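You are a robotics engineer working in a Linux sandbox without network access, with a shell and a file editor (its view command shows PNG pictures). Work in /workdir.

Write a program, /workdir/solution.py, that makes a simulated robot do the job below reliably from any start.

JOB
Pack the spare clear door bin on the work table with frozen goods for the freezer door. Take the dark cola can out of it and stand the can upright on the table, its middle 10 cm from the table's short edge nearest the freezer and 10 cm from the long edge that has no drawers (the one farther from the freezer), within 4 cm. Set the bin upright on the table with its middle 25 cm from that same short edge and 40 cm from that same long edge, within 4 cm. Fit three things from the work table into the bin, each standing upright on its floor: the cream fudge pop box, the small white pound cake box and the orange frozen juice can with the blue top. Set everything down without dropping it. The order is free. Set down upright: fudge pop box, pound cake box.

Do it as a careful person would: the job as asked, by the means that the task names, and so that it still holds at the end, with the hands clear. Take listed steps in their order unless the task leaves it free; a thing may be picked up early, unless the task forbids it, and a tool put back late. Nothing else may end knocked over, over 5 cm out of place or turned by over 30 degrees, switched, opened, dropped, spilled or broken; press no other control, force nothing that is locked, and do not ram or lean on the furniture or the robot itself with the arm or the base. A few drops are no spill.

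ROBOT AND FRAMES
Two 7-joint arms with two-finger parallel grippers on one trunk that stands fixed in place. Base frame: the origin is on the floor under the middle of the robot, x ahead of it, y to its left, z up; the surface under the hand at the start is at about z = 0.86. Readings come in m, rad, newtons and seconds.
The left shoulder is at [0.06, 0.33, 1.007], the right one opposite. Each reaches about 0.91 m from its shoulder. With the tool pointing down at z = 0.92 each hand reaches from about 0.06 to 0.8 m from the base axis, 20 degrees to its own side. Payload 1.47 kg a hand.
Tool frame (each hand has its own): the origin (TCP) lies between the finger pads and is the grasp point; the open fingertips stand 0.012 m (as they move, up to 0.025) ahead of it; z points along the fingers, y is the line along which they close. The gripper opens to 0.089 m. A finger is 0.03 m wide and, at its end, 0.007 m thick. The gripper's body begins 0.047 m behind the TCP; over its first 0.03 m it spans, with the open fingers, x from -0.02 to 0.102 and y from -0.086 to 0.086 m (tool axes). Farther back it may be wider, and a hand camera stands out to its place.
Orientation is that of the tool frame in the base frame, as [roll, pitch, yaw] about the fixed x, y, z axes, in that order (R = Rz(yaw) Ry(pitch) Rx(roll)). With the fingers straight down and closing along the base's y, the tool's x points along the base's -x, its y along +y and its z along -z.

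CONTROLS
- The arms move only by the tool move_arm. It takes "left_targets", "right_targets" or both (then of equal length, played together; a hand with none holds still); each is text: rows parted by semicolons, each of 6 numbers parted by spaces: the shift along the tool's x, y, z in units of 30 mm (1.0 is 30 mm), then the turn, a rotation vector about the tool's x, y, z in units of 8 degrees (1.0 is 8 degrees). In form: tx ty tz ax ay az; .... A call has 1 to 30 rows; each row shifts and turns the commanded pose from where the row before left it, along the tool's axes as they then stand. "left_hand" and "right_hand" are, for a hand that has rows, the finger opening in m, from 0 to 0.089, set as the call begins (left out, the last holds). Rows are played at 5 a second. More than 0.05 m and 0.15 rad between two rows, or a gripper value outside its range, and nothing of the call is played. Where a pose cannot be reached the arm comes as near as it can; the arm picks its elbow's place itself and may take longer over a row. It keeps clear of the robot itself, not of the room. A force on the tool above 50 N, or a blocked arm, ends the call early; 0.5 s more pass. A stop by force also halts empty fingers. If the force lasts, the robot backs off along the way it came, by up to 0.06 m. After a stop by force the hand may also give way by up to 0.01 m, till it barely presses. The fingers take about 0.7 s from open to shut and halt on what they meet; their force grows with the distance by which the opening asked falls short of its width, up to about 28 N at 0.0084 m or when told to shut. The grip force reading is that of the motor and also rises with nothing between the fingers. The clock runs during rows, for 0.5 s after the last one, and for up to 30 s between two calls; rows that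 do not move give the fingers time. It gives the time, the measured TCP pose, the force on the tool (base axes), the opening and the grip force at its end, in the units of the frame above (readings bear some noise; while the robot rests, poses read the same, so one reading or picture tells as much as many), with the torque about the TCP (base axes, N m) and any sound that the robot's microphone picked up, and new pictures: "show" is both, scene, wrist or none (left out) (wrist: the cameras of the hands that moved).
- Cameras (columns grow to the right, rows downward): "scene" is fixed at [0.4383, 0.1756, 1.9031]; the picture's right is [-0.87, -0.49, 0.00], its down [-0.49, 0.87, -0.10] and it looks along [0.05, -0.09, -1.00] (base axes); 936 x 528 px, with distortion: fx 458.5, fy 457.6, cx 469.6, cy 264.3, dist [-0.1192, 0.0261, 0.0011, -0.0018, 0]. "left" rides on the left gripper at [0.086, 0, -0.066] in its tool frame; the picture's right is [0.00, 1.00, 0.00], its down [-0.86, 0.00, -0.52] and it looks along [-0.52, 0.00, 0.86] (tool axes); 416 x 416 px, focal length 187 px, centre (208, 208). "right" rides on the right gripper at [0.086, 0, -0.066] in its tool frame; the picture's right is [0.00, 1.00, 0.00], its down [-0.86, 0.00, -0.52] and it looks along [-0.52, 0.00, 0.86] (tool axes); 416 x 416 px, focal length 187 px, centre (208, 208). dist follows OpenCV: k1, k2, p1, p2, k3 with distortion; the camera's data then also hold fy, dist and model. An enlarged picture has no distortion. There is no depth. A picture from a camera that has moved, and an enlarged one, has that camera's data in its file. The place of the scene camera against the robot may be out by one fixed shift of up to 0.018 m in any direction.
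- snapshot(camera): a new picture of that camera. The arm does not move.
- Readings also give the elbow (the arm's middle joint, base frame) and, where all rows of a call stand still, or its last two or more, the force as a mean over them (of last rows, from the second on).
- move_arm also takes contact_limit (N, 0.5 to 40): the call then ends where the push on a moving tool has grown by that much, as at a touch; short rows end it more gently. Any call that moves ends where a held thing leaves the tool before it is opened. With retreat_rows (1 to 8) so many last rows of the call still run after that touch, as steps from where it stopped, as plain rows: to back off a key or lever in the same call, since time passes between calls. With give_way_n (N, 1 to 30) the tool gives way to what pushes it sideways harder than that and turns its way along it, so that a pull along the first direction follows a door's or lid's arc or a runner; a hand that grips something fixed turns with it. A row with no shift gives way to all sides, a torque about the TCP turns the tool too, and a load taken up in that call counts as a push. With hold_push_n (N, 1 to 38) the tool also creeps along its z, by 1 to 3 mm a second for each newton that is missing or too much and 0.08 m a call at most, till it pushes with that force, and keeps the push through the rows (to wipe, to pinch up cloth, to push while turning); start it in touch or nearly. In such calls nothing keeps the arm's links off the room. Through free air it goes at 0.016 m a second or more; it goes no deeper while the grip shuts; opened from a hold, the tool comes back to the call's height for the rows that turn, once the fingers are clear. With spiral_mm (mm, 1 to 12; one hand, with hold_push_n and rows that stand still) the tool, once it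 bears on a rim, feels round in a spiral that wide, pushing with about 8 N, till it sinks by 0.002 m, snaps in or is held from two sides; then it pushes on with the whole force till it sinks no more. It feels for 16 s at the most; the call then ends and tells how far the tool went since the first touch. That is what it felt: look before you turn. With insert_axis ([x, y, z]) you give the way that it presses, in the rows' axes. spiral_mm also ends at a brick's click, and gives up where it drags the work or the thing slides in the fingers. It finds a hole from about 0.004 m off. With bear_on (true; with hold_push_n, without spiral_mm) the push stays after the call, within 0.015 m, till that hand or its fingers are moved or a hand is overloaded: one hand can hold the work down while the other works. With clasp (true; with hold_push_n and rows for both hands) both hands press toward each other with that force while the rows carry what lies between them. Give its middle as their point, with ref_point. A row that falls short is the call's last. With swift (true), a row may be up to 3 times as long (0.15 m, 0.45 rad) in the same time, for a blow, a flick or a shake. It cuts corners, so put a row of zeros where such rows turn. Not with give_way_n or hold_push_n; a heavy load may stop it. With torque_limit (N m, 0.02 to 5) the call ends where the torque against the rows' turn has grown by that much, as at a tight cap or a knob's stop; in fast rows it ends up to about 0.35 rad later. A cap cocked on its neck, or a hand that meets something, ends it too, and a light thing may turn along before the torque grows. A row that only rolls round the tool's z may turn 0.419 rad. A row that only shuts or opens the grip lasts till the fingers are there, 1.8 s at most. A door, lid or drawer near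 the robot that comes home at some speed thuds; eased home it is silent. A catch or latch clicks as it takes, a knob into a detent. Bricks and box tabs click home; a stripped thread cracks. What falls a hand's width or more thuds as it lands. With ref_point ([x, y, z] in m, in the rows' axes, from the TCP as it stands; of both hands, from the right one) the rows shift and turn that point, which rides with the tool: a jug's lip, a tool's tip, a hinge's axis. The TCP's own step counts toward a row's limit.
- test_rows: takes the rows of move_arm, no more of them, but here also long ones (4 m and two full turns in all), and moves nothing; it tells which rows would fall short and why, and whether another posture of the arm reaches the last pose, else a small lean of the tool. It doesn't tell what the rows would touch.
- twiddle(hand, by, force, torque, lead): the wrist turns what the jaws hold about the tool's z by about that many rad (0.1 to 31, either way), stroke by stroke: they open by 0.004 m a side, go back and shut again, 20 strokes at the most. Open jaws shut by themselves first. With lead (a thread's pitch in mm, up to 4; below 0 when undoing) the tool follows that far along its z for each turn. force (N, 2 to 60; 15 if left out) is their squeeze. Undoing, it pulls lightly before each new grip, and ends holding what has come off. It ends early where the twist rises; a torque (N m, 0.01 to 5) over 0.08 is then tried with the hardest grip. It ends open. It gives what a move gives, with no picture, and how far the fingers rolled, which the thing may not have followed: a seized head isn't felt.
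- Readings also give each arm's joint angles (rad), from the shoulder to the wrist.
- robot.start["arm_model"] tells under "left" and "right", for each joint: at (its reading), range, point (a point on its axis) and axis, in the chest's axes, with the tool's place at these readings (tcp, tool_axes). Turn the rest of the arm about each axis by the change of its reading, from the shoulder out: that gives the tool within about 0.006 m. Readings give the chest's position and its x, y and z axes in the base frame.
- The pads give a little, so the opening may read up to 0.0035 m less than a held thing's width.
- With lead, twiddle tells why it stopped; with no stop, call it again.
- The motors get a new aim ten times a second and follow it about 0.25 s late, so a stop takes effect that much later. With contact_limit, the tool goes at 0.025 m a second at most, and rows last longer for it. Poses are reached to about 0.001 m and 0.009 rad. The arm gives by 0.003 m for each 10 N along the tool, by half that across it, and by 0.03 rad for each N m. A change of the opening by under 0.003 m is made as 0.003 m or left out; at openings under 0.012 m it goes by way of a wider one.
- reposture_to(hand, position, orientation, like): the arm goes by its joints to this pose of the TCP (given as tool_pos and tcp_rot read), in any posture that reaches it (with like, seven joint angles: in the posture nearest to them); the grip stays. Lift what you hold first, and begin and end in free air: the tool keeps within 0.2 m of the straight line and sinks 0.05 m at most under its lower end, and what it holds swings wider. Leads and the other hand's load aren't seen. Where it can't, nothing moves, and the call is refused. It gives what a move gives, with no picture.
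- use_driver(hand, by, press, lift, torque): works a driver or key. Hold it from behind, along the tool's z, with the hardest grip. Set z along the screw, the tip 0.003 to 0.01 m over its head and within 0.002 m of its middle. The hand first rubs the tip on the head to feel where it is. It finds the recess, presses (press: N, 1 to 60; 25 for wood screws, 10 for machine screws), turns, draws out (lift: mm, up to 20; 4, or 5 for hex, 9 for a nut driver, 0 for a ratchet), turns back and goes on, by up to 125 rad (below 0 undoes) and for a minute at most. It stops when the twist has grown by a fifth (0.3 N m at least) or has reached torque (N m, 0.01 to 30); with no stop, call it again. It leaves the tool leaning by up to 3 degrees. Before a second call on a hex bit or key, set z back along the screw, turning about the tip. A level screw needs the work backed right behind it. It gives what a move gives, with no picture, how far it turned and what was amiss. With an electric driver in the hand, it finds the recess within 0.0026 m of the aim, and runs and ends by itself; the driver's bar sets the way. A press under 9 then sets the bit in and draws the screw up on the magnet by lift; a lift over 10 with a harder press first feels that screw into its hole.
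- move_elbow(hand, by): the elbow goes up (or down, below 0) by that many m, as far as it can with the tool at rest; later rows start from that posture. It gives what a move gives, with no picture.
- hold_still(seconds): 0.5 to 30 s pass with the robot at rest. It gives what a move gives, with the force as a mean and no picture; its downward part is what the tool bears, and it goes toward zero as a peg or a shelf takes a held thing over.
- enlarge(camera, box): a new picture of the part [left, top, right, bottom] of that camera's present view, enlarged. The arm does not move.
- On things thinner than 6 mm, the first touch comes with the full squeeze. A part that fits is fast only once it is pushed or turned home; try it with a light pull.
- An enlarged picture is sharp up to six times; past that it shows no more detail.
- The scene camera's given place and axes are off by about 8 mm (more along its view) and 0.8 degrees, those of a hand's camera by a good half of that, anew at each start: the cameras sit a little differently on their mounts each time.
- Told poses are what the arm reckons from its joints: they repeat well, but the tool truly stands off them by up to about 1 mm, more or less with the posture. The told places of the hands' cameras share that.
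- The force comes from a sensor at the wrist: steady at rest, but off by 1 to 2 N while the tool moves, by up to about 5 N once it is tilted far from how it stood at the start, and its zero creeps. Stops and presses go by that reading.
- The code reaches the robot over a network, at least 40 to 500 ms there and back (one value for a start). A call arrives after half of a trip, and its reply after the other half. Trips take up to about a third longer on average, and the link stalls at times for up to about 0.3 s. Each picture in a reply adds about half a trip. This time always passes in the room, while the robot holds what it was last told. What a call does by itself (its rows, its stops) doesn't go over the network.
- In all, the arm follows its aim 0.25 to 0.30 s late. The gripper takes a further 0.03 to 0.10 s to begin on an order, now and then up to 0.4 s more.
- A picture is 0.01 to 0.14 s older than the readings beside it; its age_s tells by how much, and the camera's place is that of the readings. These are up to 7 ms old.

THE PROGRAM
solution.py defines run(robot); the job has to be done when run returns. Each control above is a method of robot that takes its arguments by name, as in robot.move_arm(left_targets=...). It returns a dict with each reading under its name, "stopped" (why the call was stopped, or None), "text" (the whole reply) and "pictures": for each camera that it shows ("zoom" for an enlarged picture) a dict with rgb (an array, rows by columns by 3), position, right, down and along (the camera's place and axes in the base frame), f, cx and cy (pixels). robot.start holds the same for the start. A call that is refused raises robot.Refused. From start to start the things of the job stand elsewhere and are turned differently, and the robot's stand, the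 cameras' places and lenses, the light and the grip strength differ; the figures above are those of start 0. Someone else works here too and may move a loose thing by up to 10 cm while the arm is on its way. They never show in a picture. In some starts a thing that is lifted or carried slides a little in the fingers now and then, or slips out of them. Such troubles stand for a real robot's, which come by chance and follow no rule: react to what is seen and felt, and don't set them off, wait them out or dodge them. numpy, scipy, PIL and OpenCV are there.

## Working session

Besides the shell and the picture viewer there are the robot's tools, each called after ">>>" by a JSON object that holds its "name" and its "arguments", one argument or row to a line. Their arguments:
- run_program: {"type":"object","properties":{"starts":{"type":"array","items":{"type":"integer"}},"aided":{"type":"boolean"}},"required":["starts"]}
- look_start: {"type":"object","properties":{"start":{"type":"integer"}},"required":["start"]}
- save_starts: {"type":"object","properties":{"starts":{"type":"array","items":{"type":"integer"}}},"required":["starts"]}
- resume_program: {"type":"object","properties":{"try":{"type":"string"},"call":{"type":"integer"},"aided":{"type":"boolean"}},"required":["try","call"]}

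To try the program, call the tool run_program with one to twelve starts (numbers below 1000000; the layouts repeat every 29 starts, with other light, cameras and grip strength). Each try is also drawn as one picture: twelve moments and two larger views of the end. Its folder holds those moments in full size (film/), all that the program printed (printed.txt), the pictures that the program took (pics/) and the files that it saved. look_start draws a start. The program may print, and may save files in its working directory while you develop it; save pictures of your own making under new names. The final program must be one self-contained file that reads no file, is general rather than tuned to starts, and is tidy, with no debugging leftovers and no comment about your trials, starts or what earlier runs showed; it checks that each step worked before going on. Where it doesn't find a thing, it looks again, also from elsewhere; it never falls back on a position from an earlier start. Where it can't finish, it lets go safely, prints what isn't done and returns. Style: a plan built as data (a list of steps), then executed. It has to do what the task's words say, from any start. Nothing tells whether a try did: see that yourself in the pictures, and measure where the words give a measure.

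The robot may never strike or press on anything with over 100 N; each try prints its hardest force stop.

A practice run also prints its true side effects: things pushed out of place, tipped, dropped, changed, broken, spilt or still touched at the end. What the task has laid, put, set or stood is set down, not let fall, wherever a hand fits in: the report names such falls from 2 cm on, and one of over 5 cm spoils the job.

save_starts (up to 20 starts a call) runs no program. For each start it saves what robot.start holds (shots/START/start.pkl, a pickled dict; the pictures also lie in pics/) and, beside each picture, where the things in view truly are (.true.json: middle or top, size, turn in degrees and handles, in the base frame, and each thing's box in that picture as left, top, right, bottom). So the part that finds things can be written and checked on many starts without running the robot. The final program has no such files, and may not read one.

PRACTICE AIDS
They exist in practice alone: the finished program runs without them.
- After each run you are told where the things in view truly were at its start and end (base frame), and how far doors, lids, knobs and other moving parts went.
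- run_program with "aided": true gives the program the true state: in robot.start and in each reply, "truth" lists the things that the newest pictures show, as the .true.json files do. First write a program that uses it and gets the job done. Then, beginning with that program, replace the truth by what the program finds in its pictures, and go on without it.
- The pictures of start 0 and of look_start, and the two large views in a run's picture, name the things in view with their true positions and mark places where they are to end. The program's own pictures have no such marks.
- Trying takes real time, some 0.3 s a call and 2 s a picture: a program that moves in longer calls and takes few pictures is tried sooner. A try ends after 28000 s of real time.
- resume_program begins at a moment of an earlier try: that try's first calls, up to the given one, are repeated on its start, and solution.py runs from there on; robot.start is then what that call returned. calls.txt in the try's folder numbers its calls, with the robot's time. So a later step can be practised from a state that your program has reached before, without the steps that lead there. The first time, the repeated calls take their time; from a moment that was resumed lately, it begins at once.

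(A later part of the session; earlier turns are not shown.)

View /workdir/runs/083_start526/film.png

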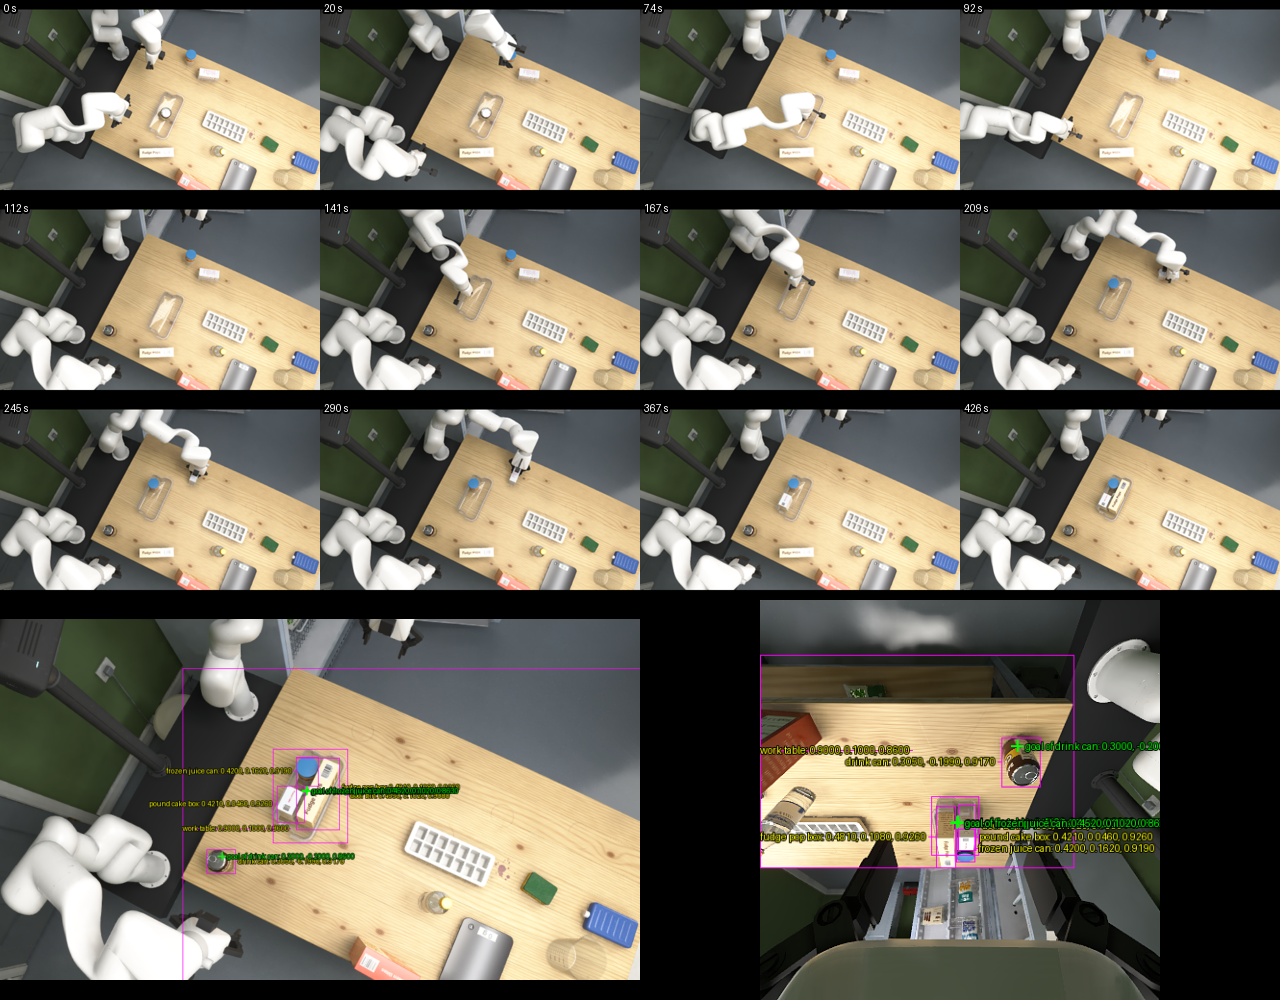

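>>> {"name": "run_program", "arguments": {
  "starts": [510,511,512,513,514,515,516,517,518]
}}

```text
start 510: the program ran to its end; ended at 377 s after 194 calls; force stops 0; side effects: none; picture: runs/084_start510/film.png
truly, at the start (base frame, m): drink can middle [0.56, 0.071, 0.921], turned 90.0 degrees; work table top [0.9, 0.1, 0.86], turned 90.0 degrees; door bin middle [0.562, 0.071, 0.908], turned 90.0 degrees; fudge pop box middle [0.677, -0.206, 0.922], turned 120.0 degrees; spare door bin top [0.56, 0.071, 0.863], turned 90.0 degrees; pound cake box middle [0.6, 0.377, 0.922], turned -64.0 degrees; frozen juice can middle [0.377, 0.336, 0.915], turned 10.0 degrees
truly, at the end (base frame, m): drink can middle [0.302, -0.202, 0.917], turned 90.0 degrees; work table top [0.9, 0.1, 0.86], turned 90.0 degrees; door bin middle [0.453, 0.099, 0.908], turned 90.0 degrees; fudge pop box middle [0.477, 0.106, 0.926], turned 91.0 degrees; spare door bin top [0.45, 0.098, 0.863], turned 90.0 degrees; pound cake box middle [0.417, 0.044, 0.926], turned -89.0 degrees; frozen juice can middle [0.418, 0.156, 0.919], turned 10.0 degrees
truly, parts that move: cloth drawer slides from 0 (shut) to 360 (open) mm: -0 at the start, -0 to -0 on the way, -0 at the end

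start 511: the program ran to its end; ended at 330 s after 206 calls; force stops 0; side effects: none; picture: runs/084_start511/film.png
truly, at the start (base frame, m): drink can middle [0.617, 0.1, 0.921], turned 90.0 degrees; work table top [0.9, 0.1, 0.86], turned 90.0 degrees; door bin middle [0.619, 0.1, 0.908], turned 90.0 degrees; fudge pop box middle [0.527, -0.196, 0.922], turned 144.0 degrees; spare door bin top [0.617, 0.1, 0.863], turned 90.0 degrees; pound cake box middle [0.704, 0.418, 0.922], turned 155.0 degrees; frozen juice can middle [0.373, 0.406, 0.915], turned -161.0 degrees
truly, at the end (base frame, m): drink can middle [0.3, -0.199, 0.917], turned 112.0 degrees; work table top [0.9, 0.1, 0.86], turned 90.0 degrees; door bin middle [0.448, 0.1, 0.908], turned 91.0 degrees; fudge pop box middle [0.476, 0.111, 0.926], turned -89.0 degrees; spare door bin top [0.446, 0.1, 0.863], turned 91.0 degrees; pound cake box middle [0.413, 0.045, 0.926], turned 91.0 degrees; frozen juice can middle [0.414, 0.158, 0.919], turned -161.0 degrees
truly, parts that move: cloth drawer slides from 0 (shut) to 360 (open) mm: -0 at the start, -0 to -0 on the way, -0 at the end

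start 512: the program ran to its end; ended at 326 s after 175 calls; force stops 0; side effects: none; picture: runs/084_start512/film.png
truly, at the start (base frame, m): drink can middle [0.56, 0.148, 0.921], turned 90.0 degrees; door bin middle [0.562, 0.148, 0.908], turned 90.0 degrees; fudge pop box middle [0.585, -0.145, 0.922], turned -3.0 degrees; spare door bin top [0.56, 0.148, 0.863], turned 90.0 degrees; pound cake box middle [0.492, 0.447, 0.922], turned -168.0 degrees; frozen juice can middle [0.247, 0.338, 0.915], turned -174.0 degrees
truly, at the end (base frame, m): drink can middle [0.301, -0.2, 0.917], turned 113.0 degrees; work table top [0.9, 0.1, 0.86], turned 90.0 degrees; door bin middle [0.45, 0.1, 0.908], turned 91.0 degrees; fudge pop box middle [0.477, 0.106, 0.926], turned 91.0 degrees; spare door bin top [0.448, 0.1, 0.863], turned 91.0 degrees; pound cake box middle [0.415, 0.044, 0.926], turned -90.0 degrees; frozen juice can middle [0.415, 0.157, 0.919], turned -175.0 degrees
truly, parts that move: cloth drawer slides from 0 (shut) to 360 (open) mm: -0 at the start, -0 to -0 on the way, -0 at the end

start 513: the program ran to its end; ended at 309 s after 173 calls; force stops 0; side effects: none; picture: runs/084_start513/film.png
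truly, at the start (base frame, m): drink can middle [0.56, 0.204, 0.921], turned 90.0 degrees; work table top [0.9, 0.15, 0.86], turned 90.0 degrees; door bin middle [0.562, 0.204, 0.908], turned 90.0 degrees; fudge pop box middle [0.491, -0.114, 0.922], turned 101.0 degrees; spare door bin top [0.56, 0.204, 0.863], turned 90.0 degrees; pound cake box middle [0.475, 0.512, 0.922], turned 85.0 degrees; frozen juice can middle [0.352, 0.399, 0.915], turned 178.0 degrees
truly, at the end (base frame, m): drink can middle [0.303, -0.15, 0.917], turned 90.0 degrees; work table top [0.9, 0.15, 0.86], turned 90.0 degrees; door bin middle [0.45, 0.148, 0.908], turned 90.0 degrees; fudge pop box middle [0.478, 0.154, 0.926], turned 91.0 degrees; spare door bin top [0.447, 0.148, 0.863], turned 90.0 degrees; pound cake box middle [0.414, 0.093, 0.926], turned 90.0 degrees; frozen juice can middle [0.416, 0.207, 0.919], turned 177.0 degrees
truly, parts that move: cloth drawer slides from 0 (shut) to 360 (open) mm: -0 at the start, -0 to -0 on the way, -0 at the end

start 514: the program ran to its end; ended at 325 s after 175 calls; force stops 0; side effects: none; picture: runs/084_start514/film.png
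truly, at the start (base frame, m): drink can middle [0.644, 0.2, 0.921], turned 90.0 degrees; work table top [0.9, 0.2, 0.86], turned 90.0 degrees; door bin middle [0.646, 0.2, 0.908], turned 90.0 degrees; fudge pop box middle [0.604, -0.088, 0.922], turned -13.0 degrees; spare door bin top [0.644, 0.2, 0.863], turned 90.0 degrees; pound cake box middle [0.775, 0.567, 0.922], turned 143.0 degrees; frozen juice can middle [0.297, 0.399, 0.915], turned -94.0 degrees
truly, at the end (base frame, m): drink can middle [0.304, -0.099, 0.917], turned 90.0 degrees; work table top [0.9, 0.2, 0.86], turned 90.0 degrees; door bin middle [0.452, 0.198, 0.908], turned 91.0 degrees; fudge pop box middle [0.479, 0.212, 0.926], turned 91.0 degrees; spare door bin top [0.45, 0.198, 0.863], turned 91.0 degrees; pound cake box middle [0.419, 0.146, 0.926], turned 91.0 degrees; frozen juice can middle [0.417, 0.257, 0.919], turned -96.0 degrees

start 515: the program ran to its end; ended at 308 s after 175 calls; force stops 0; side effects: none; picture: runs/084_start515/film.png
truly, at the start (base frame, m): drink can middle [0.56, 0.144, 0.921], turned 90.0 degrees; work table top [0.9, 0.1, 0.86], turned 90.0 degrees; door bin middle [0.562, 0.144, 0.908], turned 90.0 degrees; fudge pop box middle [0.534, -0.221, 0.922], turned -31.0 degrees; spare door bin top [0.56, 0.144, 0.863], turned 90.0 degrees; pound cake box middle [0.405, 0.445, 0.922], turned -16.0 degrees; frozen juice can middle [0.279, 0.228, 0.915], turned 10.0 degrees
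truly, at the end (base frame, m): drink can middle [0.3, -0.202, 0.917], turned 113.0 degrees; work table top [0.9, 0.1, 0.86], turned 90.0 degrees; door bin middle [0.451, 0.097, 0.908], turned 90.0 degrees; fudge pop box middle [0.478, 0.102, 0.926], turned 90.0 degrees; spare door bin top [0.448, 0.097, 0.863], turned 90.0 degrees; pound cake box middle [0.415, 0.044, 0.926], turned -89.0 degrees; frozen juice can middle [0.416, 0.153, 0.919], turned 9.0 degrees
truly, parts that move: cloth drawer slides from 0 (shut) to 360 (open) mm: -0 at the start, -0 to -0 on the way, -0 at the end

start 516: the program ran to its end; ended at 315 s after 176 calls; force stops 0; side effects: none; picture: runs/084_start516/film.png
truly, at the start (base frame, m): drink can middle [0.56, 0.16, 0.921], turned 90.0 degrees; work table top [0.9, 0.1, 0.86], turned 90.0 degrees; door bin middle [0.562, 0.16, 0.908], turned 90.0 degrees; fudge pop box middle [0.467, -0.183, 0.922], turned -152.0 degrees; spare door bin top [0.56, 0.16, 0.863], turned 90.0 degrees; pound cake box middle [0.365, 0.333, 0.922], turned 67.0 degrees; frozen juice can middle [0.339, 0.427, 0.915], turned -90.0 degrees; chicken bite box middle [0.84, -0.13, 0.995], turned 176.0 degrees
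truly, at the end (base frame, m): drink can middle [0.3, -0.202, 0.917], turned 112.0 degrees; work table top [0.9, 0.1, 0.86], turned 90.0 degrees; door bin middle [0.449, 0.1, 0.908], turned 91.0 degrees; fudge pop box middle [0.476, 0.106, 0.926], turned -89.0 degrees; spare door bin top [0.446, 0.1, 0.863], turned 91.0 degrees; pound cake box middle [0.414, 0.044, 0.926], turned 91.0 degrees; frozen juice can middle [0.415, 0.156, 0.919], turned -43.0 degrees
truly, parts that move: cloth drawer slides from 0 (shut) to 360 (open) mm: -0 at the start, -0 to -0 on the way, -0 at the end

start 517: the program ran to its end; ended at 380 s after 223 calls; force stops 0; side effects: none; picture: runs/084_start517/film.png
truly, at the start (base frame, m): drink can middle [0.61, 0.042, 0.921], turned 90.0 degrees; work table top [0.95, 0.1, 0.86], turned 90.0 degrees; door bin middle [0.612, 0.042, 0.908], turned 90.0 degrees; fudge pop box middle [0.681, -0.234, 0.922], turned -14.0 degrees; spare door bin top [0.61, 0.042, 0.863], turned 90.0 degrees; pound cake box middle [0.447, 0.44, 0.922], turned -96.0 degrees; frozen juice can middle [0.498, 0.349, 0.915], turned -179.0 degrees
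truly, at the end (base frame, m): drink can middle [0.35, -0.198, 0.917], turned 90.0 degrees; work table top [0.95, 0.1, 0.86], turned 90.0 degrees; door bin middle [0.499, 0.1, 0.908], turned 90.0 degrees; fudge pop box middle [0.528, 0.106, 0.926], turned 90.0 degrees; spare door bin top [0.496, 0.1, 0.863], turned 90.0 degrees; pound cake box middle [0.464, 0.046, 0.926], turned -90.0 degrees; frozen juice can middle [0.465, 0.158, 0.919], turned -157.0 degrees
truly, parts that move: cloth drawer slides from 0 (shut) to 360 (open) mm: -0 at the start, -0 to -0 on the way, -0 at the end

start 518: the program ran to its end; ended at 311 s after 173 calls; force stops 0; side effects: none; picture: runs/084_start518/film.png
truly, at the start (base frame, m): drink can middle [0.67, 0.1, 0.921], turned 90.0 degrees; work table top [0.95, 0.1, 0.86], turned 90.0 degrees; door bin middle [0.672, 0.1, 0.908], turned 90.0 degrees; fudge pop box middle [0.62, -0.215, 0.922], turned -32.0 degrees; spare door bin top [0.67, 0.1, 0.863], turned 90.0 degrees; pound cake box middle [0.772, 0.38, 0.922], turned -112.0 degrees; frozen juice can middle [0.316, 0.433, 0.915], turned 173.0 degrees
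truly, at the end (base frame, m): drink can middle [0.35, -0.198, 0.917], turned 68.0 degrees; work table top [0.95, 0.1, 0.86], turned 90.0 degrees; door bin middle [0.502, 0.102, 0.908], turned 90.0 degrees; fudge pop box middle [0.53, 0.112, 0.926], turned 90.0 degrees; pound cake box middle [0.467, 0.048, 0.926], turned -91.0 degrees; frozen juice can middle [0.469, 0.159, 0.919], turned 173.0 degrees
truly, parts that move: cloth drawer slides from 0 (shut) to 360 (open) mm: -0 at the start, -0 to -0 on the way, -0 at the end
```

>>> {"name": "run_program", "arguments": {
  "starts": [519,520,521,522,523,524,525,527]
}}

```text
start 519: the program ran to its end; ended at 334 s after 174 calls; force stops 0; side effects: none; picture: runs/085_start519/film.png
truly, at the start (base frame, m): drink can middle [0.706, 0.1, 0.921], turned 90.0 degrees; work table top [0.95, 0.1, 0.86], turned 90.0 degrees; door bin middle [0.708, 0.1, 0.908], turned 90.0 degrees; fudge pop box middle [0.605, -0.134, 0.922], turned -177.0 degrees; spare door bin top [0.706, 0.1, 0.863], turned 90.0 degrees; pound cake box middle [0.592, 0.323, 0.922], turned 85.0 degrees; frozen juice can middle [0.478, 0.316, 0.915], turned -178.0 degrees
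truly, at the end (base frame, m): drink can middle [0.352, -0.199, 0.917], turned 45.0 degrees; work table top [0.95, 0.1, 0.86], turned 90.0 degrees; door bin middle [0.502, 0.1, 0.908], turned 90.0 degrees; fudge pop box middle [0.531, 0.107, 0.926], turned -90.0 degrees; pound cake box middle [0.466, 0.045, 0.926], turned 91.0 degrees; frozen juice can middle [0.468, 0.159, 0.919], turned -179.0 degrees
truly, parts that move: cloth drawer slides from 0 (shut) to 360 (open) mm: -0 at the start, -0 to -0 on the way, -0 at the end; kitchen scale tare button slides from 0 (shut) to 2 (open) mm: -0 at the start, -0 to -0 on the way, -0 at the end

start 520: the program ran to its end; ended at 353 s after 207 calls; force stops 0; side effects: none; picture: runs/085_start520/film.png
truly, at the start (base frame, m): drink can middle [0.601, 0.1, 0.921], turned 90.0 degrees; work table top [0.9, 0.1, 0.86], turned 90.0 degrees; door bin middle [0.603, 0.1, 0.908], turned 90.0 degrees; fudge pop box middle [0.582, -0.157, 0.922], turned -61.0 degrees; spare door bin top [0.601, 0.1, 0.863], turned 90.0 degrees; pound cake box middle [0.72, 0.411, 0.922], turned -123.0 degrees; frozen juice can middle [0.254, 0.409, 0.915], turned -85.0 degrees
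truly, at the end (base frame, m): drink can middle [0.3, -0.201, 0.917], turned 112.0 degrees; work table top [0.9, 0.1, 0.86], turned 90.0 degrees; door bin middle [0.449, 0.097, 0.908], turned 91.0 degrees; fudge pop box middle [0.478, 0.105, 0.926], turned -89.0 degrees; spare door bin top [0.446, 0.097, 0.863], turned 91.0 degrees; pound cake box middle [0.415, 0.042, 0.926], turned -90.0 degrees; frozen juice can middle [0.415, 0.154, 0.919], turned -84.0 degrees
truly, parts that move: cloth drawer slides from 0 (shut) to 360 (open) mm: -0 at the start, -0 to -0 on the way, -0 at the end

start 521: the program ran to its end; ended at 312 s after 190 calls; force stops 0; side effects: none; picture: runs/085_start521/film.png
truly, at the start (base frame, m): drink can middle [0.61, 0.135, 0.921], turned 90.0 degrees; work table top [0.95, 0.1, 0.86], turned 90.0 degrees; door bin middle [0.612, 0.135, 0.908], turned 90.0 degrees; fudge pop box middle [0.6, -0.189, 0.922], turned -179.0 degrees; spare door bin top [0.61, 0.135, 0.863], turned 90.0 degrees; pound cake box middle [0.813, 0.332, 0.922], turned 61.0 degrees; frozen juice can middle [0.361, 0.472, 0.915], turned -178.0 degrees
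truly, at the end (base frame, m): drink can middle [0.35, -0.2, 0.917], turned 157.0 degrees; work table top [0.95, 0.1, 0.86], turned 90.0 degrees; door bin middle [0.501, 0.101, 0.908], turned 90.0 degrees; fudge pop box middle [0.529, 0.104, 0.926], turned -89.0 degrees; pound cake box middle [0.466, 0.047, 0.926], turned 90.0 degrees; frozen juice can middle [0.467, 0.159, 0.919], turned -178.0 degrees
truly, parts that move: cloth drawer slides from 0 (shut) to 360 (open) mm: -0 at the start, -0 to -0 on the way, -0 at the end

start 522: the program ran to its end; ended at 340 s after 181 calls; force stops 0; side effects: none; picture: runs/085_start522/film.png
truly, at the start (base frame, m): drink can middle [0.56, 0.031, 0.921], turned 90.0 degrees; work table top [0.9, 0.1, 0.86], turned 90.0 degrees; door bin middle [0.562, 0.031, 0.908], turned 90.0 degrees; fudge pop box middle [0.531, -0.24, 0.922], turned -170.0 degrees; spare door bin top [0.56, 0.031, 0.863], turned 90.0 degrees; pound cake box middle [0.614, 0.316, 0.922], turned 134.0 degrees; frozen juice can middle [0.42, 0.473, 0.915], turned -178.0 degrees
truly, at the end (base frame, m): drink can middle [0.302, -0.202, 0.917], turned 89.0 degrees; work table top [0.9, 0.1, 0.86], turned 90.0 degrees; door bin middle [0.453, 0.101, 0.908], turned 90.0 degrees; fudge pop box middle [0.478, 0.107, 0.926], turned -89.0 degrees; spare door bin top [0.45, 0.101, 0.863], turned 90.0 degrees; pound cake box middle [0.416, 0.045, 0.926], turned 90.0 degrees; frozen juice can middle [0.419, 0.157, 0.919], turned -178.0 degrees
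truly, parts that move: cloth drawer slides from 0 (shut) to 360 (open) mm: -0 at the start, -0 to -0 on the way, -0 at the end

start 523: the program ran to its end; ended at 352 s after 174 calls; force stops 0; side effects: none; picture: runs/085_start523/film.png
truly, at the start (base frame, m): drink can middle [0.641, 0.1, 0.921], turned 90.0 degrees; work table top [0.9, 0.1, 0.86], turned 90.0 degrees; door bin middle [0.643, 0.1, 0.908], turned 90.0 degrees; fudge pop box middle [0.7, -0.17, 0.922], turned 159.0 degrees; spare door bin top [0.641, 0.1, 0.863], turned 90.0 degrees; pound cake box middle [0.418, 0.334, 0.922], turned 47.0 degrees; frozen juice can middle [0.543, 0.431, 0.915], turned -89.0 degrees
truly, at the end (base frame, m): drink can middle [0.299, -0.199, 0.917], turned 112.0 degrees; work table top [0.9, 0.1, 0.86], turned 90.0 degrees; door bin middle [0.448, 0.102, 0.908], turned 91.0 degrees; fudge pop box middle [0.473, 0.113, 0.926], turned -88.0 degrees; spare door bin top [0.446, 0.102, 0.863], turned 91.0 degrees; pound cake box middle [0.415, 0.047, 0.926], turned 91.0 degrees; frozen juice can middle [0.413, 0.157, 0.919], turned -88.0 degrees
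truly, parts that move: cloth drawer slides from 0 (shut) to 360 (open) mm: -0 at the start, -0 to -0 on the way, -0 at the end; kitchen scale tare button slides from 0 (shut) to 2 (open) mm: -0 at the start, -0 to -0 on the way, -0 at the end

start 524: the program ran to its end; ended at 390 s after 175 calls; force stops 0; side effects: none; picture: runs/085_start524/film.png
truly, at the start (base frame, m): drink can middle [0.61, 0.058, 0.921], turned 90.0 degrees; work table top [0.95, 0.1, 0.86], turned 90.0 degrees; door bin middle [0.612, 0.058, 0.908], turned 90.0 degrees; fudge pop box middle [0.497, -0.274, 0.922], turned 1.0 degrees; spare door bin top [0.61, 0.058, 0.863], turned 90.0 degrees; pound cake box middle [0.746, 0.222, 0.922], turned 73.0 degrees; frozen juice can middle [0.41, 0.462, 0.915], turned 88.0 degrees
truly, at the end (base frame, m): drink can middle [0.35, -0.198, 0.917], turned 89.0 degrees; work table top [0.95, 0.1, 0.86], turned 90.0 degrees; door bin middle [0.5, 0.099, 0.908], turned 90.0 degrees; fudge pop box middle [0.528, 0.108, 0.926], turned 90.0 degrees; pound cake box middle [0.463, 0.045, 0.926], turned 90.0 degrees; frozen juice can middle [0.465, 0.159, 0.919], turned 88.0 degrees
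truly, parts that move: cloth drawer slides from 0 (shut) to 360 (open) mm: -0 at the start, -0 to -0 on the way, -0 at the end

start 525: the program ran to its end; ended at 298 s after 176 calls; force stops 0; side effects: none; picture: runs/085_start525/film.png
truly, at the start (base frame, m): drink can middle [0.593, 0.1, 0.921], turned 90.0 degrees; work table top [0.9, 0.1, 0.86], turned 90.0 degrees; door bin middle [0.595, 0.1, 0.908], turned 90.0 degrees; fudge pop box middle [0.511, -0.127, 0.922], turned 180.0 degrees; spare door bin top [0.593, 0.1, 0.863], turned 90.0 degrees; pound cake box middle [0.518, 0.467, 0.922], turned -83.0 degrees; frozen juice can middle [0.458, 0.343, 0.915], turned -171.0 degrees
truly, at the end (base frame, m): drink can middle [0.3, -0.198, 0.917], turned 90.0 degrees; work table top [0.9, 0.1, 0.86], turned 90.0 degrees; door bin middle [0.449, 0.103, 0.908], turned 90.0 degrees; fudge pop box middle [0.476, 0.111, 0.926], turned 90.0 degrees; spare door bin top [0.447, 0.103, 0.863], turned 90.0 degrees; pound cake box middle [0.414, 0.05, 0.926], turned -90.0 degrees; frozen juice can middle [0.415, 0.16, 0.919], turned -170.0 degrees
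truly, parts that move: cloth drawer slides from 0 (shut) to 360 (open) mm: -0 at the start, -0 to -0 on the way, -0 at the end

start 527: the program ran to its end; ended at 360 s after 211 calls; force stops 0; side effects: none; picture: runs/085_start527/film.png
truly, at the start (base frame, m): drink can middle [0.649, 0.15, 0.921], turned 90.0 degrees; work table top [0.95, 0.15, 0.86], turned 90.0 degrees; door bin middle [0.651, 0.15, 0.908], turned 90.0 degrees; fudge pop box middle [0.618, -0.142, 0.922], turned 138.0 degrees; spare door bin top [0.649, 0.15, 0.863], turned 90.0 degrees; pound cake box middle [0.866, 0.454, 0.922], turned 51.0 degrees; frozen juice can middle [0.716, 0.436, 0.915], turned -97.0 degrees
truly, at the end (base frame, m): drink can middle [0.352, -0.15, 0.917], turned 89.0 degrees; work table top [0.95, 0.15, 0.86], turned 90.0 degrees; door bin middle [0.502, 0.15, 0.908], turned 91.0 degrees; fudge pop box middle [0.532, 0.162, 0.926], turned 91.0 degrees; pound cake box middle [0.467, 0.095, 0.926], turned 91.0 degrees; frozen juice can middle [0.467, 0.207, 0.919], turned -98.0 degrees
truly, parts that move: cloth drawer slides from 0 (shut) to 360 (open) mm: -0 at the start, -0 to -0 on the way, -0 at the end
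```

```bash
cd /workdir && for d in runs/084_start* runs/085_start*; do echo "== $d $(cat $d/printed.txt)"; done; sed -n 1,330p solution.py
```

```text
== runs/084_start510 
== runs/084_start511 
== runs/084_start512 
== runs/084_start513 
== runs/084_start514 
== runs/084_start515 
== runs/084_start516 
== runs/084_start517 
== runs/084_start518 
== runs/085_start519 
== runs/085_start520 
== runs/085_start521 
== runs/085_start522 
== runs/085_start523 
== runs/085_start524 
== runs/085_start525 
== runs/085_start527 
"""Pack the freezer's spare door bin.

The hand cameras are calibrated on the grain of the table top, the things are
found by fitting their shapes to the pictures, and the steps of PLAN are
carried out one by one, each checked by sight and touch before the next.

A thing's place is a 4 x 4 frame.  A hand's pose is (x, y, z, yaw, tilt): the
fingers close along a level line, turned by yaw, and lean about it by tilt.
"""
from collections import Counter
from contextlib import suppress
from dataclasses import dataclass, field, replace
from functools import lru_cache
from itertools import chain, combinations, cycle, islice, product

import cv2
import numpy as np
from scipy import ndimage
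from scipy.optimize import least_squares
from scipy.spatial.transform import Rotation

PI = np.pi
UP = np.array([0.0, 0.0, 1.0])


class Setback(Exception):
    """A step went wrong in a way that a fresh attempt may mend."""


class Loosened(Setback):
    """A move was cut short because the load seemed to leave the fingers."""


class NoWay(Setback):
    """No hand can move a thing as it now lies."""


# ------------------------------------------------------------------ geometry

def turn(vector):
    """The rotation matrix of a rotation vector."""
    return cv2.Rodrigues(np.array(vector, float))[0]


def frame(position=(0, 0, 0), axes=np.eye(3)):
    result = np.eye(4)
    result[:3, :3], result[:3, 3] = axes, position
    return result


def outward(place, points):
    """Points given in a frame, seen from outside it."""
    return points @ place[:3, :3].T + place[:3, 3]


def inward(place, points):
    """Points seen from within a frame."""
    return (points - place[:3, 3]) @ place[:3, :3]


def wrap(angle, period=2 * PI):
    return (angle + period / 2) % period - period / 2


def heading(vector):
    return np.arctan2(vector[..., 1], vector[..., 0])


def unit(vectors):
    return vectors / np.maximum(np.linalg.norm(vectors, axis=-1, keepdims=True), 1e-9)


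def turned(place, vector):
    """A frame, turned where it stands by a rotation vector."""
    return frame(place[:3, 3], turn(vector) @ place[:3, :3])


def levelled(place, up):
    """A frame, turned the least so that a direction in it points straight up."""
    for _ in range(3):
        place = turned(place, np.cross(place[:3, :3] @ up, UP))
    return place


def lattice(*ranges):
    """All combinations of the values given for each coordinate."""
    return np.stack(np.meshgrid(*ranges, indexing='ij'), -1)


def tool_axes(poses):
    """The tool's axes, as columns, for one hand pose or many."""
    yaw, tilt = poses[..., 3], poses[..., 4]
    cy, sy, ct, st = np.cos(yaw), np.sin(yaw), np.cos(tilt), np.sin(tilt)
    return np.stack([np.stack([-cy * ct, -sy * ct, -st], -1),
                     np.stack([-sy, cy, 0 * yaw], -1),
                     np.stack([cy * st, sy * st, -ct], -1)], -1)


def tool_frame(pose):
    return frame(pose[:3], tool_axes(pose))


def hand_pose(tool):
    """The hand pose nearest to a tool frame."""
    return np.r_[tool[:3, 3], heading(tool[:3, 1]) - PI / 2,
                 np.arctan2(-tool[2, 0], -tool[2, 2])]


def raised(pose, by):
    return pose + np.array([0, 0, by, 0, 0])


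def backed(pose, by):
    """A pose drawn back along the fingers."""
    return pose - np.r_[by * tool_axes(pose)[:, 2], 0, 0]


def trace(waypoints, step=0.02, swing=0.12):
    """Poses at short intervals along straight legs."""
    poses = [waypoints[0]]
    for a, b in zip(waypoints, waypoints[1:]):
        count = max(np.linalg.norm((b - a)[:3]) / step, np.linalg.norm((b - a)[3:]) / swing)
        poses.extend(np.linspace(a, b, int(count) + 2)[1:])
    return np.array(poses)


# ---------------------------------------------------------------------- arms

OPEN = 0.089
RELEASE = 0.009
FINGER_STEP = 0.00305
FOREARM_GAP = 0.115


class Arm:
    """One arm: its readings, its reach and its moves."""

    def __init__(self, robot, side, clearance):
        """clearance tells how far points are from what the forearm has to keep off."""
        self.robot, self.side, self.clearance, self.reply = robot, side, clearance, robot.start
        model = robot.start['arm_model'][side]
        chest = np.array(robot.start['chest position'])
        self.rest_angles, self.limits = np.array(model['at']), np.array(model['range'])
        self.points, self.axes = np.array(model['point']) + chest, unit(np.array(model['axis']))
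        self.rest_tool = frame(np.array(model['tcp']) + chest, np.array(model['tool_axes']).T)
        self.shoulder = self.points[0]
        self.sense = np.sign(self.axes[0, 2])
        self.outside = np.sign(self.shoulder[1])
        self.aim = self.tool

    def reading(self, name):
        return np.array(self.reply[f'{self.side}_{name}'], float)

    @property
    def tool(self):
        axes = Rotation.from_euler('xyz', self.reading('tcp_rot')).as_matrix()
        return frame(self.reading('tool_pos'), axes)

    @property
    def pose(self):
        return self.unwound(hand_pose(self.aim))

    @property
    def opening(self):
        return float(self.reading('gripper_width'))

    def unwound(self, pose):
        """The same pose or poses, with the yaw counted as the last joint can reach it."""
        pose, middle = pose.copy(), heading(pose[..., :3] - self.shoulder) + PI
        pose[..., 3] = middle + wrap(pose[..., 3] - middle)
        return pose

    def chain(self, angles):
        """Tool places and axes, joint points and joint axes for rows of joint angles."""
        axes, shift = np.tile(np.eye(3), (len(angles), 1, 1)), np.zeros((len(angles), 3))
        points, lines = [], []
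        for point, line, by in zip(self.points, self.axes, (angles - self.rest_angles).T):
            points.append(axes @ point + shift)
            lines.append(axes @ line)
            axes = axes @ Rotation.from_rotvec(by[:, None] * line).as_matrix()
            shift = points[-1] - axes @ point
        return (axes @ self.rest_tool[:3, 3] + shift, axes @ self.rest_tool[:3, :3],
                np.stack(points, 1), np.stack(lines, 1))

    def solve(self, angles, places, axes, elbow_up):
        """Turn rows of joint angles the least to give the tool these places and axes.

        Returns the angles, how far each row falls short, and the joints' places.
        """
        for _ in range(25):
            place, now, points, lines = self.chain(angles)
            twist = Rotation.from_matrix(axes @ now.transpose(0, 2, 1)).as_rotvec()
            error = np.concatenate([places - place, 0.3 * twist], 1)
            if np.abs(error).max() < 2e-4:
                break
            rates = np.concatenate([np.cross(lines, place[:, None] - points), 0.3 * lines], 2)
            if elbow_up:
                rates[:, 2] = 0
            damped = rates.transpose(0, 2, 1) @ rates + 2e-4 * np.eye(6)
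            change = (rates @ np.linalg.solve(damped, error[..., None]))[..., 0]
            angles = angles + change / np.maximum(1, np.abs(change).max(1, keepdims=True) / 0.4)
        return angles, np.abs(error).max(1), points

    def forearm_room(self, joints):
        return self.clearance(np.linspace(joints[:, 3], joints[:, 5], 6)).min(0) - FOREARM_GAP

    def postures(self, poses):
        """Elbow-up joint angles for hand poses, and the room (rad) that each posture has.

        The room ends at the joints' limits, at a straight elbow, at a wrist that
        is straight or turned over, and where the forearm comes close to something.
        """
        bearing = heading(poses[:, :3] - self.shoulder)
        angles = np.tile([0, 0, 0, 1.5, 0, 1.4, 0], (len(poses), 1))
        angles[:, 0] = self.sense * bearing
        angles[:, 6] = -self.sense * (poses[:, 3] - bearing - PI)
        angles, short, joints = self.solve(angles, poses[:, :3], tool_axes(poses), elbow_up=True)
        rooms = [np.minimum(angles - self.limits[:, 0], self.limits[:, 1] - angles).min(1) - 0.15,
                 angles[:, 3] - 0.7, angles[:, 5] - 0.3, 1.9 - abs(angles[:, 4]), 5 * self.forearm_room(joints)]
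        return angles, np.where(short < 1e-3, np.min(rooms, 0), -1)

    def safe_stretch(self, frames):
        """How many frames the arm can follow, placing its elbow itself, before it comes close to something."""
        angles = self.reading('joint angles')[None]
        for count, goal in enumerate(frames):
            angles, _, joints = self.solve(angles, goal[:3, 3], goal[:3, :3], elbow_up=False)
            if self.forearm_room(joints) < 0:
                return max(count, 1)
        return len(frames)

    def slack_along(self, waypoints):
        """The least room that the postures have once the hand has left the first waypoint."""
        return self.postures(trace(waypoints, 0.06, 0.4)[1:])[1].min()

    def strain(self, pose):
        """How awkward a pose is: far out, leaning, or with the wrist wound far round."""
        out = pose[:3] - self.shoulder
        return np.hypot(*out[:2]) + 0.7 * abs(pose[4]) + 0.02 * (pose[3] - heading(out) - PI) ** 2

    def joints(self, pose):
        return self.chain(self.postures(pose[None])[0])[2][0]

    def outline(self, pose):
        """Convex solids round the hand and the forearm in a pose."""
        forearm = np.vstack([joint + ring(0.07, 0) for joint in self.joints(pose)])
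        return [outward(tool_frame(pose), gripper_points(OPEN)), forearm]

    def call(self, control, **arguments):
        self.reply = getattr(self.robot, control)(**arguments)
        return self.reply['stopped']

    def play(self, frames, opening=None, **options):
        """Lead the tool through frames; tell why it was stopped, if it was."""
        if opening is not None:
            options[f'{self.side}_hand'] = float(np.clip(opening, 0, OPEN))
        for first in range(0, len(frames), 30):
            rows = []
            for goal in frames[first:first + 30]:
                move = np.linalg.inv(self.aim) @ goal
                spin = Rotation.from_matrix(move[:3, :3]).as_rotvec(degrees=True)
                rows.append(' '.join(f'{v:.5f}' for v in np.r_[move[:3, 3] / 0.03, spin / 8]))
                self.aim = goal
            stopped = self.call('move_arm', **{f'{self.side}_targets': '; '.join(rows)}, **options)
            if stopped or np.linalg.norm(self.tool[:3, 3] - self.aim[:3, 3]) > 0.008:
                self.aim = self.tool
                return stopped or 'the arm fell short'
        return None

    def eased(self, waypoints, step):
        """Tool frames along straight legs, easing into and out of each."""
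        frames, a = [], self.pose
        for b in waypoints:
            rows = max(np.linalg.norm((b - a)[:3]) / step, np.linalg.norm((b - a)[3:]) / 0.13)
            speed = np.r_[0.4, np.ones(max(0, int(np.ceil(rows - 0.8)))), 0.4]
            frames += [tool_frame(a + (b - a) * s) for s in np.cumsum(speed) / speed.sum()]
            a = b
        return frames

    def go(self, *waypoints, step=0.04, opening=None):
        """Move through free air; raise the elbow on the way if it strays, and leave it up."""
        frames, stopped = self.eased(waypoints, step), None
        while frames and not stopped:
            count = self.safe_stretch(frames)
            stopped, frames = self.play(frames[:count], opening), frames[count:]
            if frames or np.linalg.norm(self.reading('elbow') - self.joints(self.pose)[3]) > 0.05:
                self.raise_elbow()
        if stopped:
            raise (Loosened if 'left the tool' in stopped else Setback)(f'{self.side} arm: {stopped}')

    def feel_to(self, pose, force, step=0.004):
        """Creep toward a pose; tell whether something stopped the tool."""
        frames = [tool_frame(p) for p in trace([self.pose, pose], step, 0.03)[1:]]
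        return self.play(frames, contact_limit=force) is not None

    def set_fingers(self, opening):
        self.play([self.aim], opening)

    def squeeze(self, openings):
        """Shut the fingers step by step, so that they never strike; where they bounce, let them settle."""
        for opening in (*openings, None):
            if self.play([self.aim], opening):
                self.call('hold_still', seconds=4)

    def settled_grip_force(self, count=6):
        """The mean grip force, once the fingers have stopped hunting for their opening."""
        readings = []
        for _ in range(4 * count):
            self.call('hold_still', seconds=0.8)
            readings.append((self.opening, self.reading('grip_force')))
            openings, forces = np.transpose(readings[-count:])
            if len(forces) == count and np.ptp(openings) < 0.0009:
                break
        return forces.mean()

    def holds(self, width):
        return (max(width - 0.02, 0.0012) < self.opening < width + 0.005 and
                (self.reading('grip_force') > 1.8 or self.settled_grip_force() > 0.6))

    def raise_elbow(self):
        self.call('move_elbow', hand=self.side, by=0.2)

    def swing_to(self, pose):
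        """Go by the joints into the elbow-up posture of a pose."""
        angles = self.postures(pose[None])[0][0]
        orientation = Rotation.from_matrix(tool_axes(pose)).as_euler('xyz')
        stopped = self.call('reposture_to', hand=self.side, position=pose[:3].tolist(),
                            orientation=orientation.tolist(), like=angles.tolist())
        self.aim = self.tool if stopped else tool_frame(pose)
        if stopped:
            raise Setback(f'{self.side} arm: {stopped}')
```

```bash
cd /workdir && cmp solution.py dev/solution_083.py && echo same-as-tested; grep -n -E "#" solution.py | head -60; echo; grep -n -E "print\(|time\.sleep|np\.save|imwrite|os\.|sys\." solution.py; echo; sed -n '/^PLAN/,$p' solution.py
```

```text
same-as-tested
38:# ------------------------------------------------------------------ geometry
127:# ---------------------------------------------------------------------- arms
341:# -------------------------------------------------------------------- shapes
390:# The gripper's body, its camera with the bracket, and the wrist, in the tool frame.
439:    near_misses = (0,)  # shifts along y by which its model may settle on the wrong edges
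440:    sure_force = None  # the grip force that holds a soft thing; None if it bears a full squeeze
441:    symmetry = None  # the turn about z after which it looks the same; None if it is round
598:    # Half of the wall, from the back round to the front: foot (x, y), rim (x, y, z), lip width.
694:# -------------------------------------------------------------------- vision
698:# Mixes of the three colours, each relative to the wood's: brightness, haze and redness.
699:# Haze is blind to the wood's grain and shows clear plastic.
1021:# --------------------------------------------------------------------- bench
1225:# ------------------------------------------------------------------ planning
1284:    inertia: float = 0.05  # the cost of each radian by which the hand turns on its way
1423:# ------------------------------------------------------------------- working
1429:# Each further survey is made from other places.
1431:# Out of the other arm's way, with the camera on the middle of the table.
1434:# The share of its sure force that is asked of a grip on a soft thing, try by try: every squeeze may dent it.
1436:# The deepest squeeze that a soft thing bears, relative to a gentle one.
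1462:    # ---- moving with empty hands
1488:    # ---- seeing
1563:    # ---- choosing
1608:    # ---- handling
1705:        if gripping and isinstance(thing, Can):  # a short dip frees the pads from under a lid's lip
1719:# ----------------------------------------------------------------------- job
1781:# The can and the cake go along the back wall, with room for a finger between them; the long box fills the front.
1844:        except Exception as setback:  # a refused call or a baffling picture also merits a fresh attempt

1845:            print(f'Setback: {setback}')
1860:        print(f'Not done: {step.wording.format(worker.bench.things[step.key].name)}')

PLAN = [OnTable('cola', (0.10, 0.10)),
        OnTable('bin', (0.25, 0.40)),
        InBin('juice', along=(0.058,), share=-0.025, play=(0.0075, 0.012), lead=0.018),
        InBin('cake', along=(-0.054,), share=0.07, play=(0.011, 0.01), lead=0.012),
        InBin('fudge', along=(0.004, 0.008, 0, 0.012, -0.004), share=0.5, play=(0.03, 0.04), lead=0.005,
              lead_height=0.085, behind=('juice', 'cake'))]


MOST_MOVES = 25
MOST_SETBACKS = 5


def steps_left(bench):
    """The steps that are not done.  Once the last thing is in the bin, the places in it no longer matter."""
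    def done(step, slack):
        return all(thing.place is not None for thing in (bench.things[step.key], bench.bin)) and step.done(bench, slack)
    return [step for step in PLAN if not done(step, done(PLAN[-1], True))]


def carry_out(step, worker):
    """Make one move toward a step: find its thing, clear its goal, or move its thing, if need be after a neighbour."""
    bench = worker.bench
    thing = bench.things[step.key]
    if thing.place is None or bench.bin.place is None:
        worker.take_stock()
        for one in (thing, bench.bin):
            if one.place is None:
                raise Setback(f'the {one.name} was not found')
        return
    worker.reserved = [outward(each.goals(bench)[0].place(other), other.corners) for each in PLAN
                       for other in [bench.things[each.key]] if other.place is not None]
    for other, gap in bench.gaps(thing, step.goals(bench)[0].place(thing)).items():
        finger_room = 0 if other.upright else 0.025
        if gap < step.gap + finger_room and other not in (bench.bin, *bench.riders(thing)):
            worker.bring(other, no_goals)
            return
    try:
        worker.bring(thing, lambda: step.goals(bench))
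    except NoWay:
        gaps = {other: gap for other, gap in bench.gaps(thing, thing.place).items()
                if gap < 0.08 and (thing is bench.bin or not bench.in_bin(other.place[:3, 3]))}
        if not gaps:
            raise
        worker.bring(min(gaps, key=gaps.get), no_goals)
        worker.bring(thing, lambda: step.goals(bench))


def execute(worker):
    """Work at the first open step, until an inspection finds none left or a step keeps failing."""
    setbacks, stuck = Counter(), False
    for _ in range(MOST_MOVES):
        left = steps_left(worker.bench)
        try:
            if stuck:
                stuck = False
                worker.take_stock()
            elif left:
                carry_out(left[0], worker)
            else:
                worker.inspect()
                if not steps_left(worker.bench):
                    return
        except Exception as setback:  # a refused call or a baffling picture also merits a fresh attempt
            print(f'Setback: {setback}')
            stuck = isinstance(setback, NoWay)
            setbacks.update(step.key for step in left[:1])
            if MOST_SETBACKS in setbacks.values():
                return


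def run(robot):
    worker = Worker(robot)
    execute(worker)
    if worker.bench.charted:
        for arm in worker.arms:
            with suppress(Setback, robot.Refused):
                worker.rest(arm)
    for step in steps_left(worker.bench):
        print(f'Not done: {step.wording.format(worker.bench.things[step.key].name)}')
```

View /workdir/runs/085_start527/film.png

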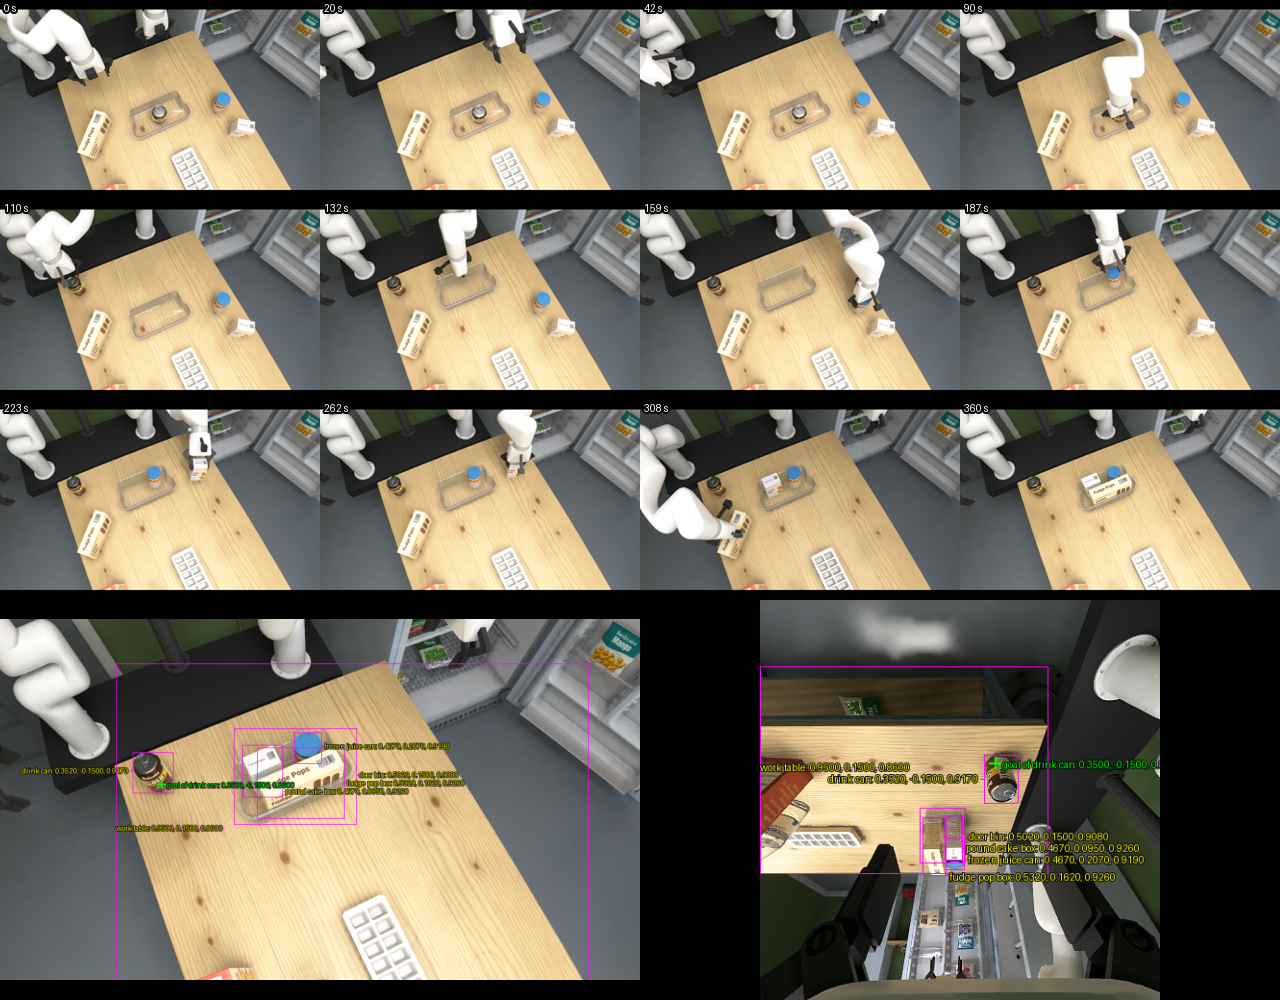

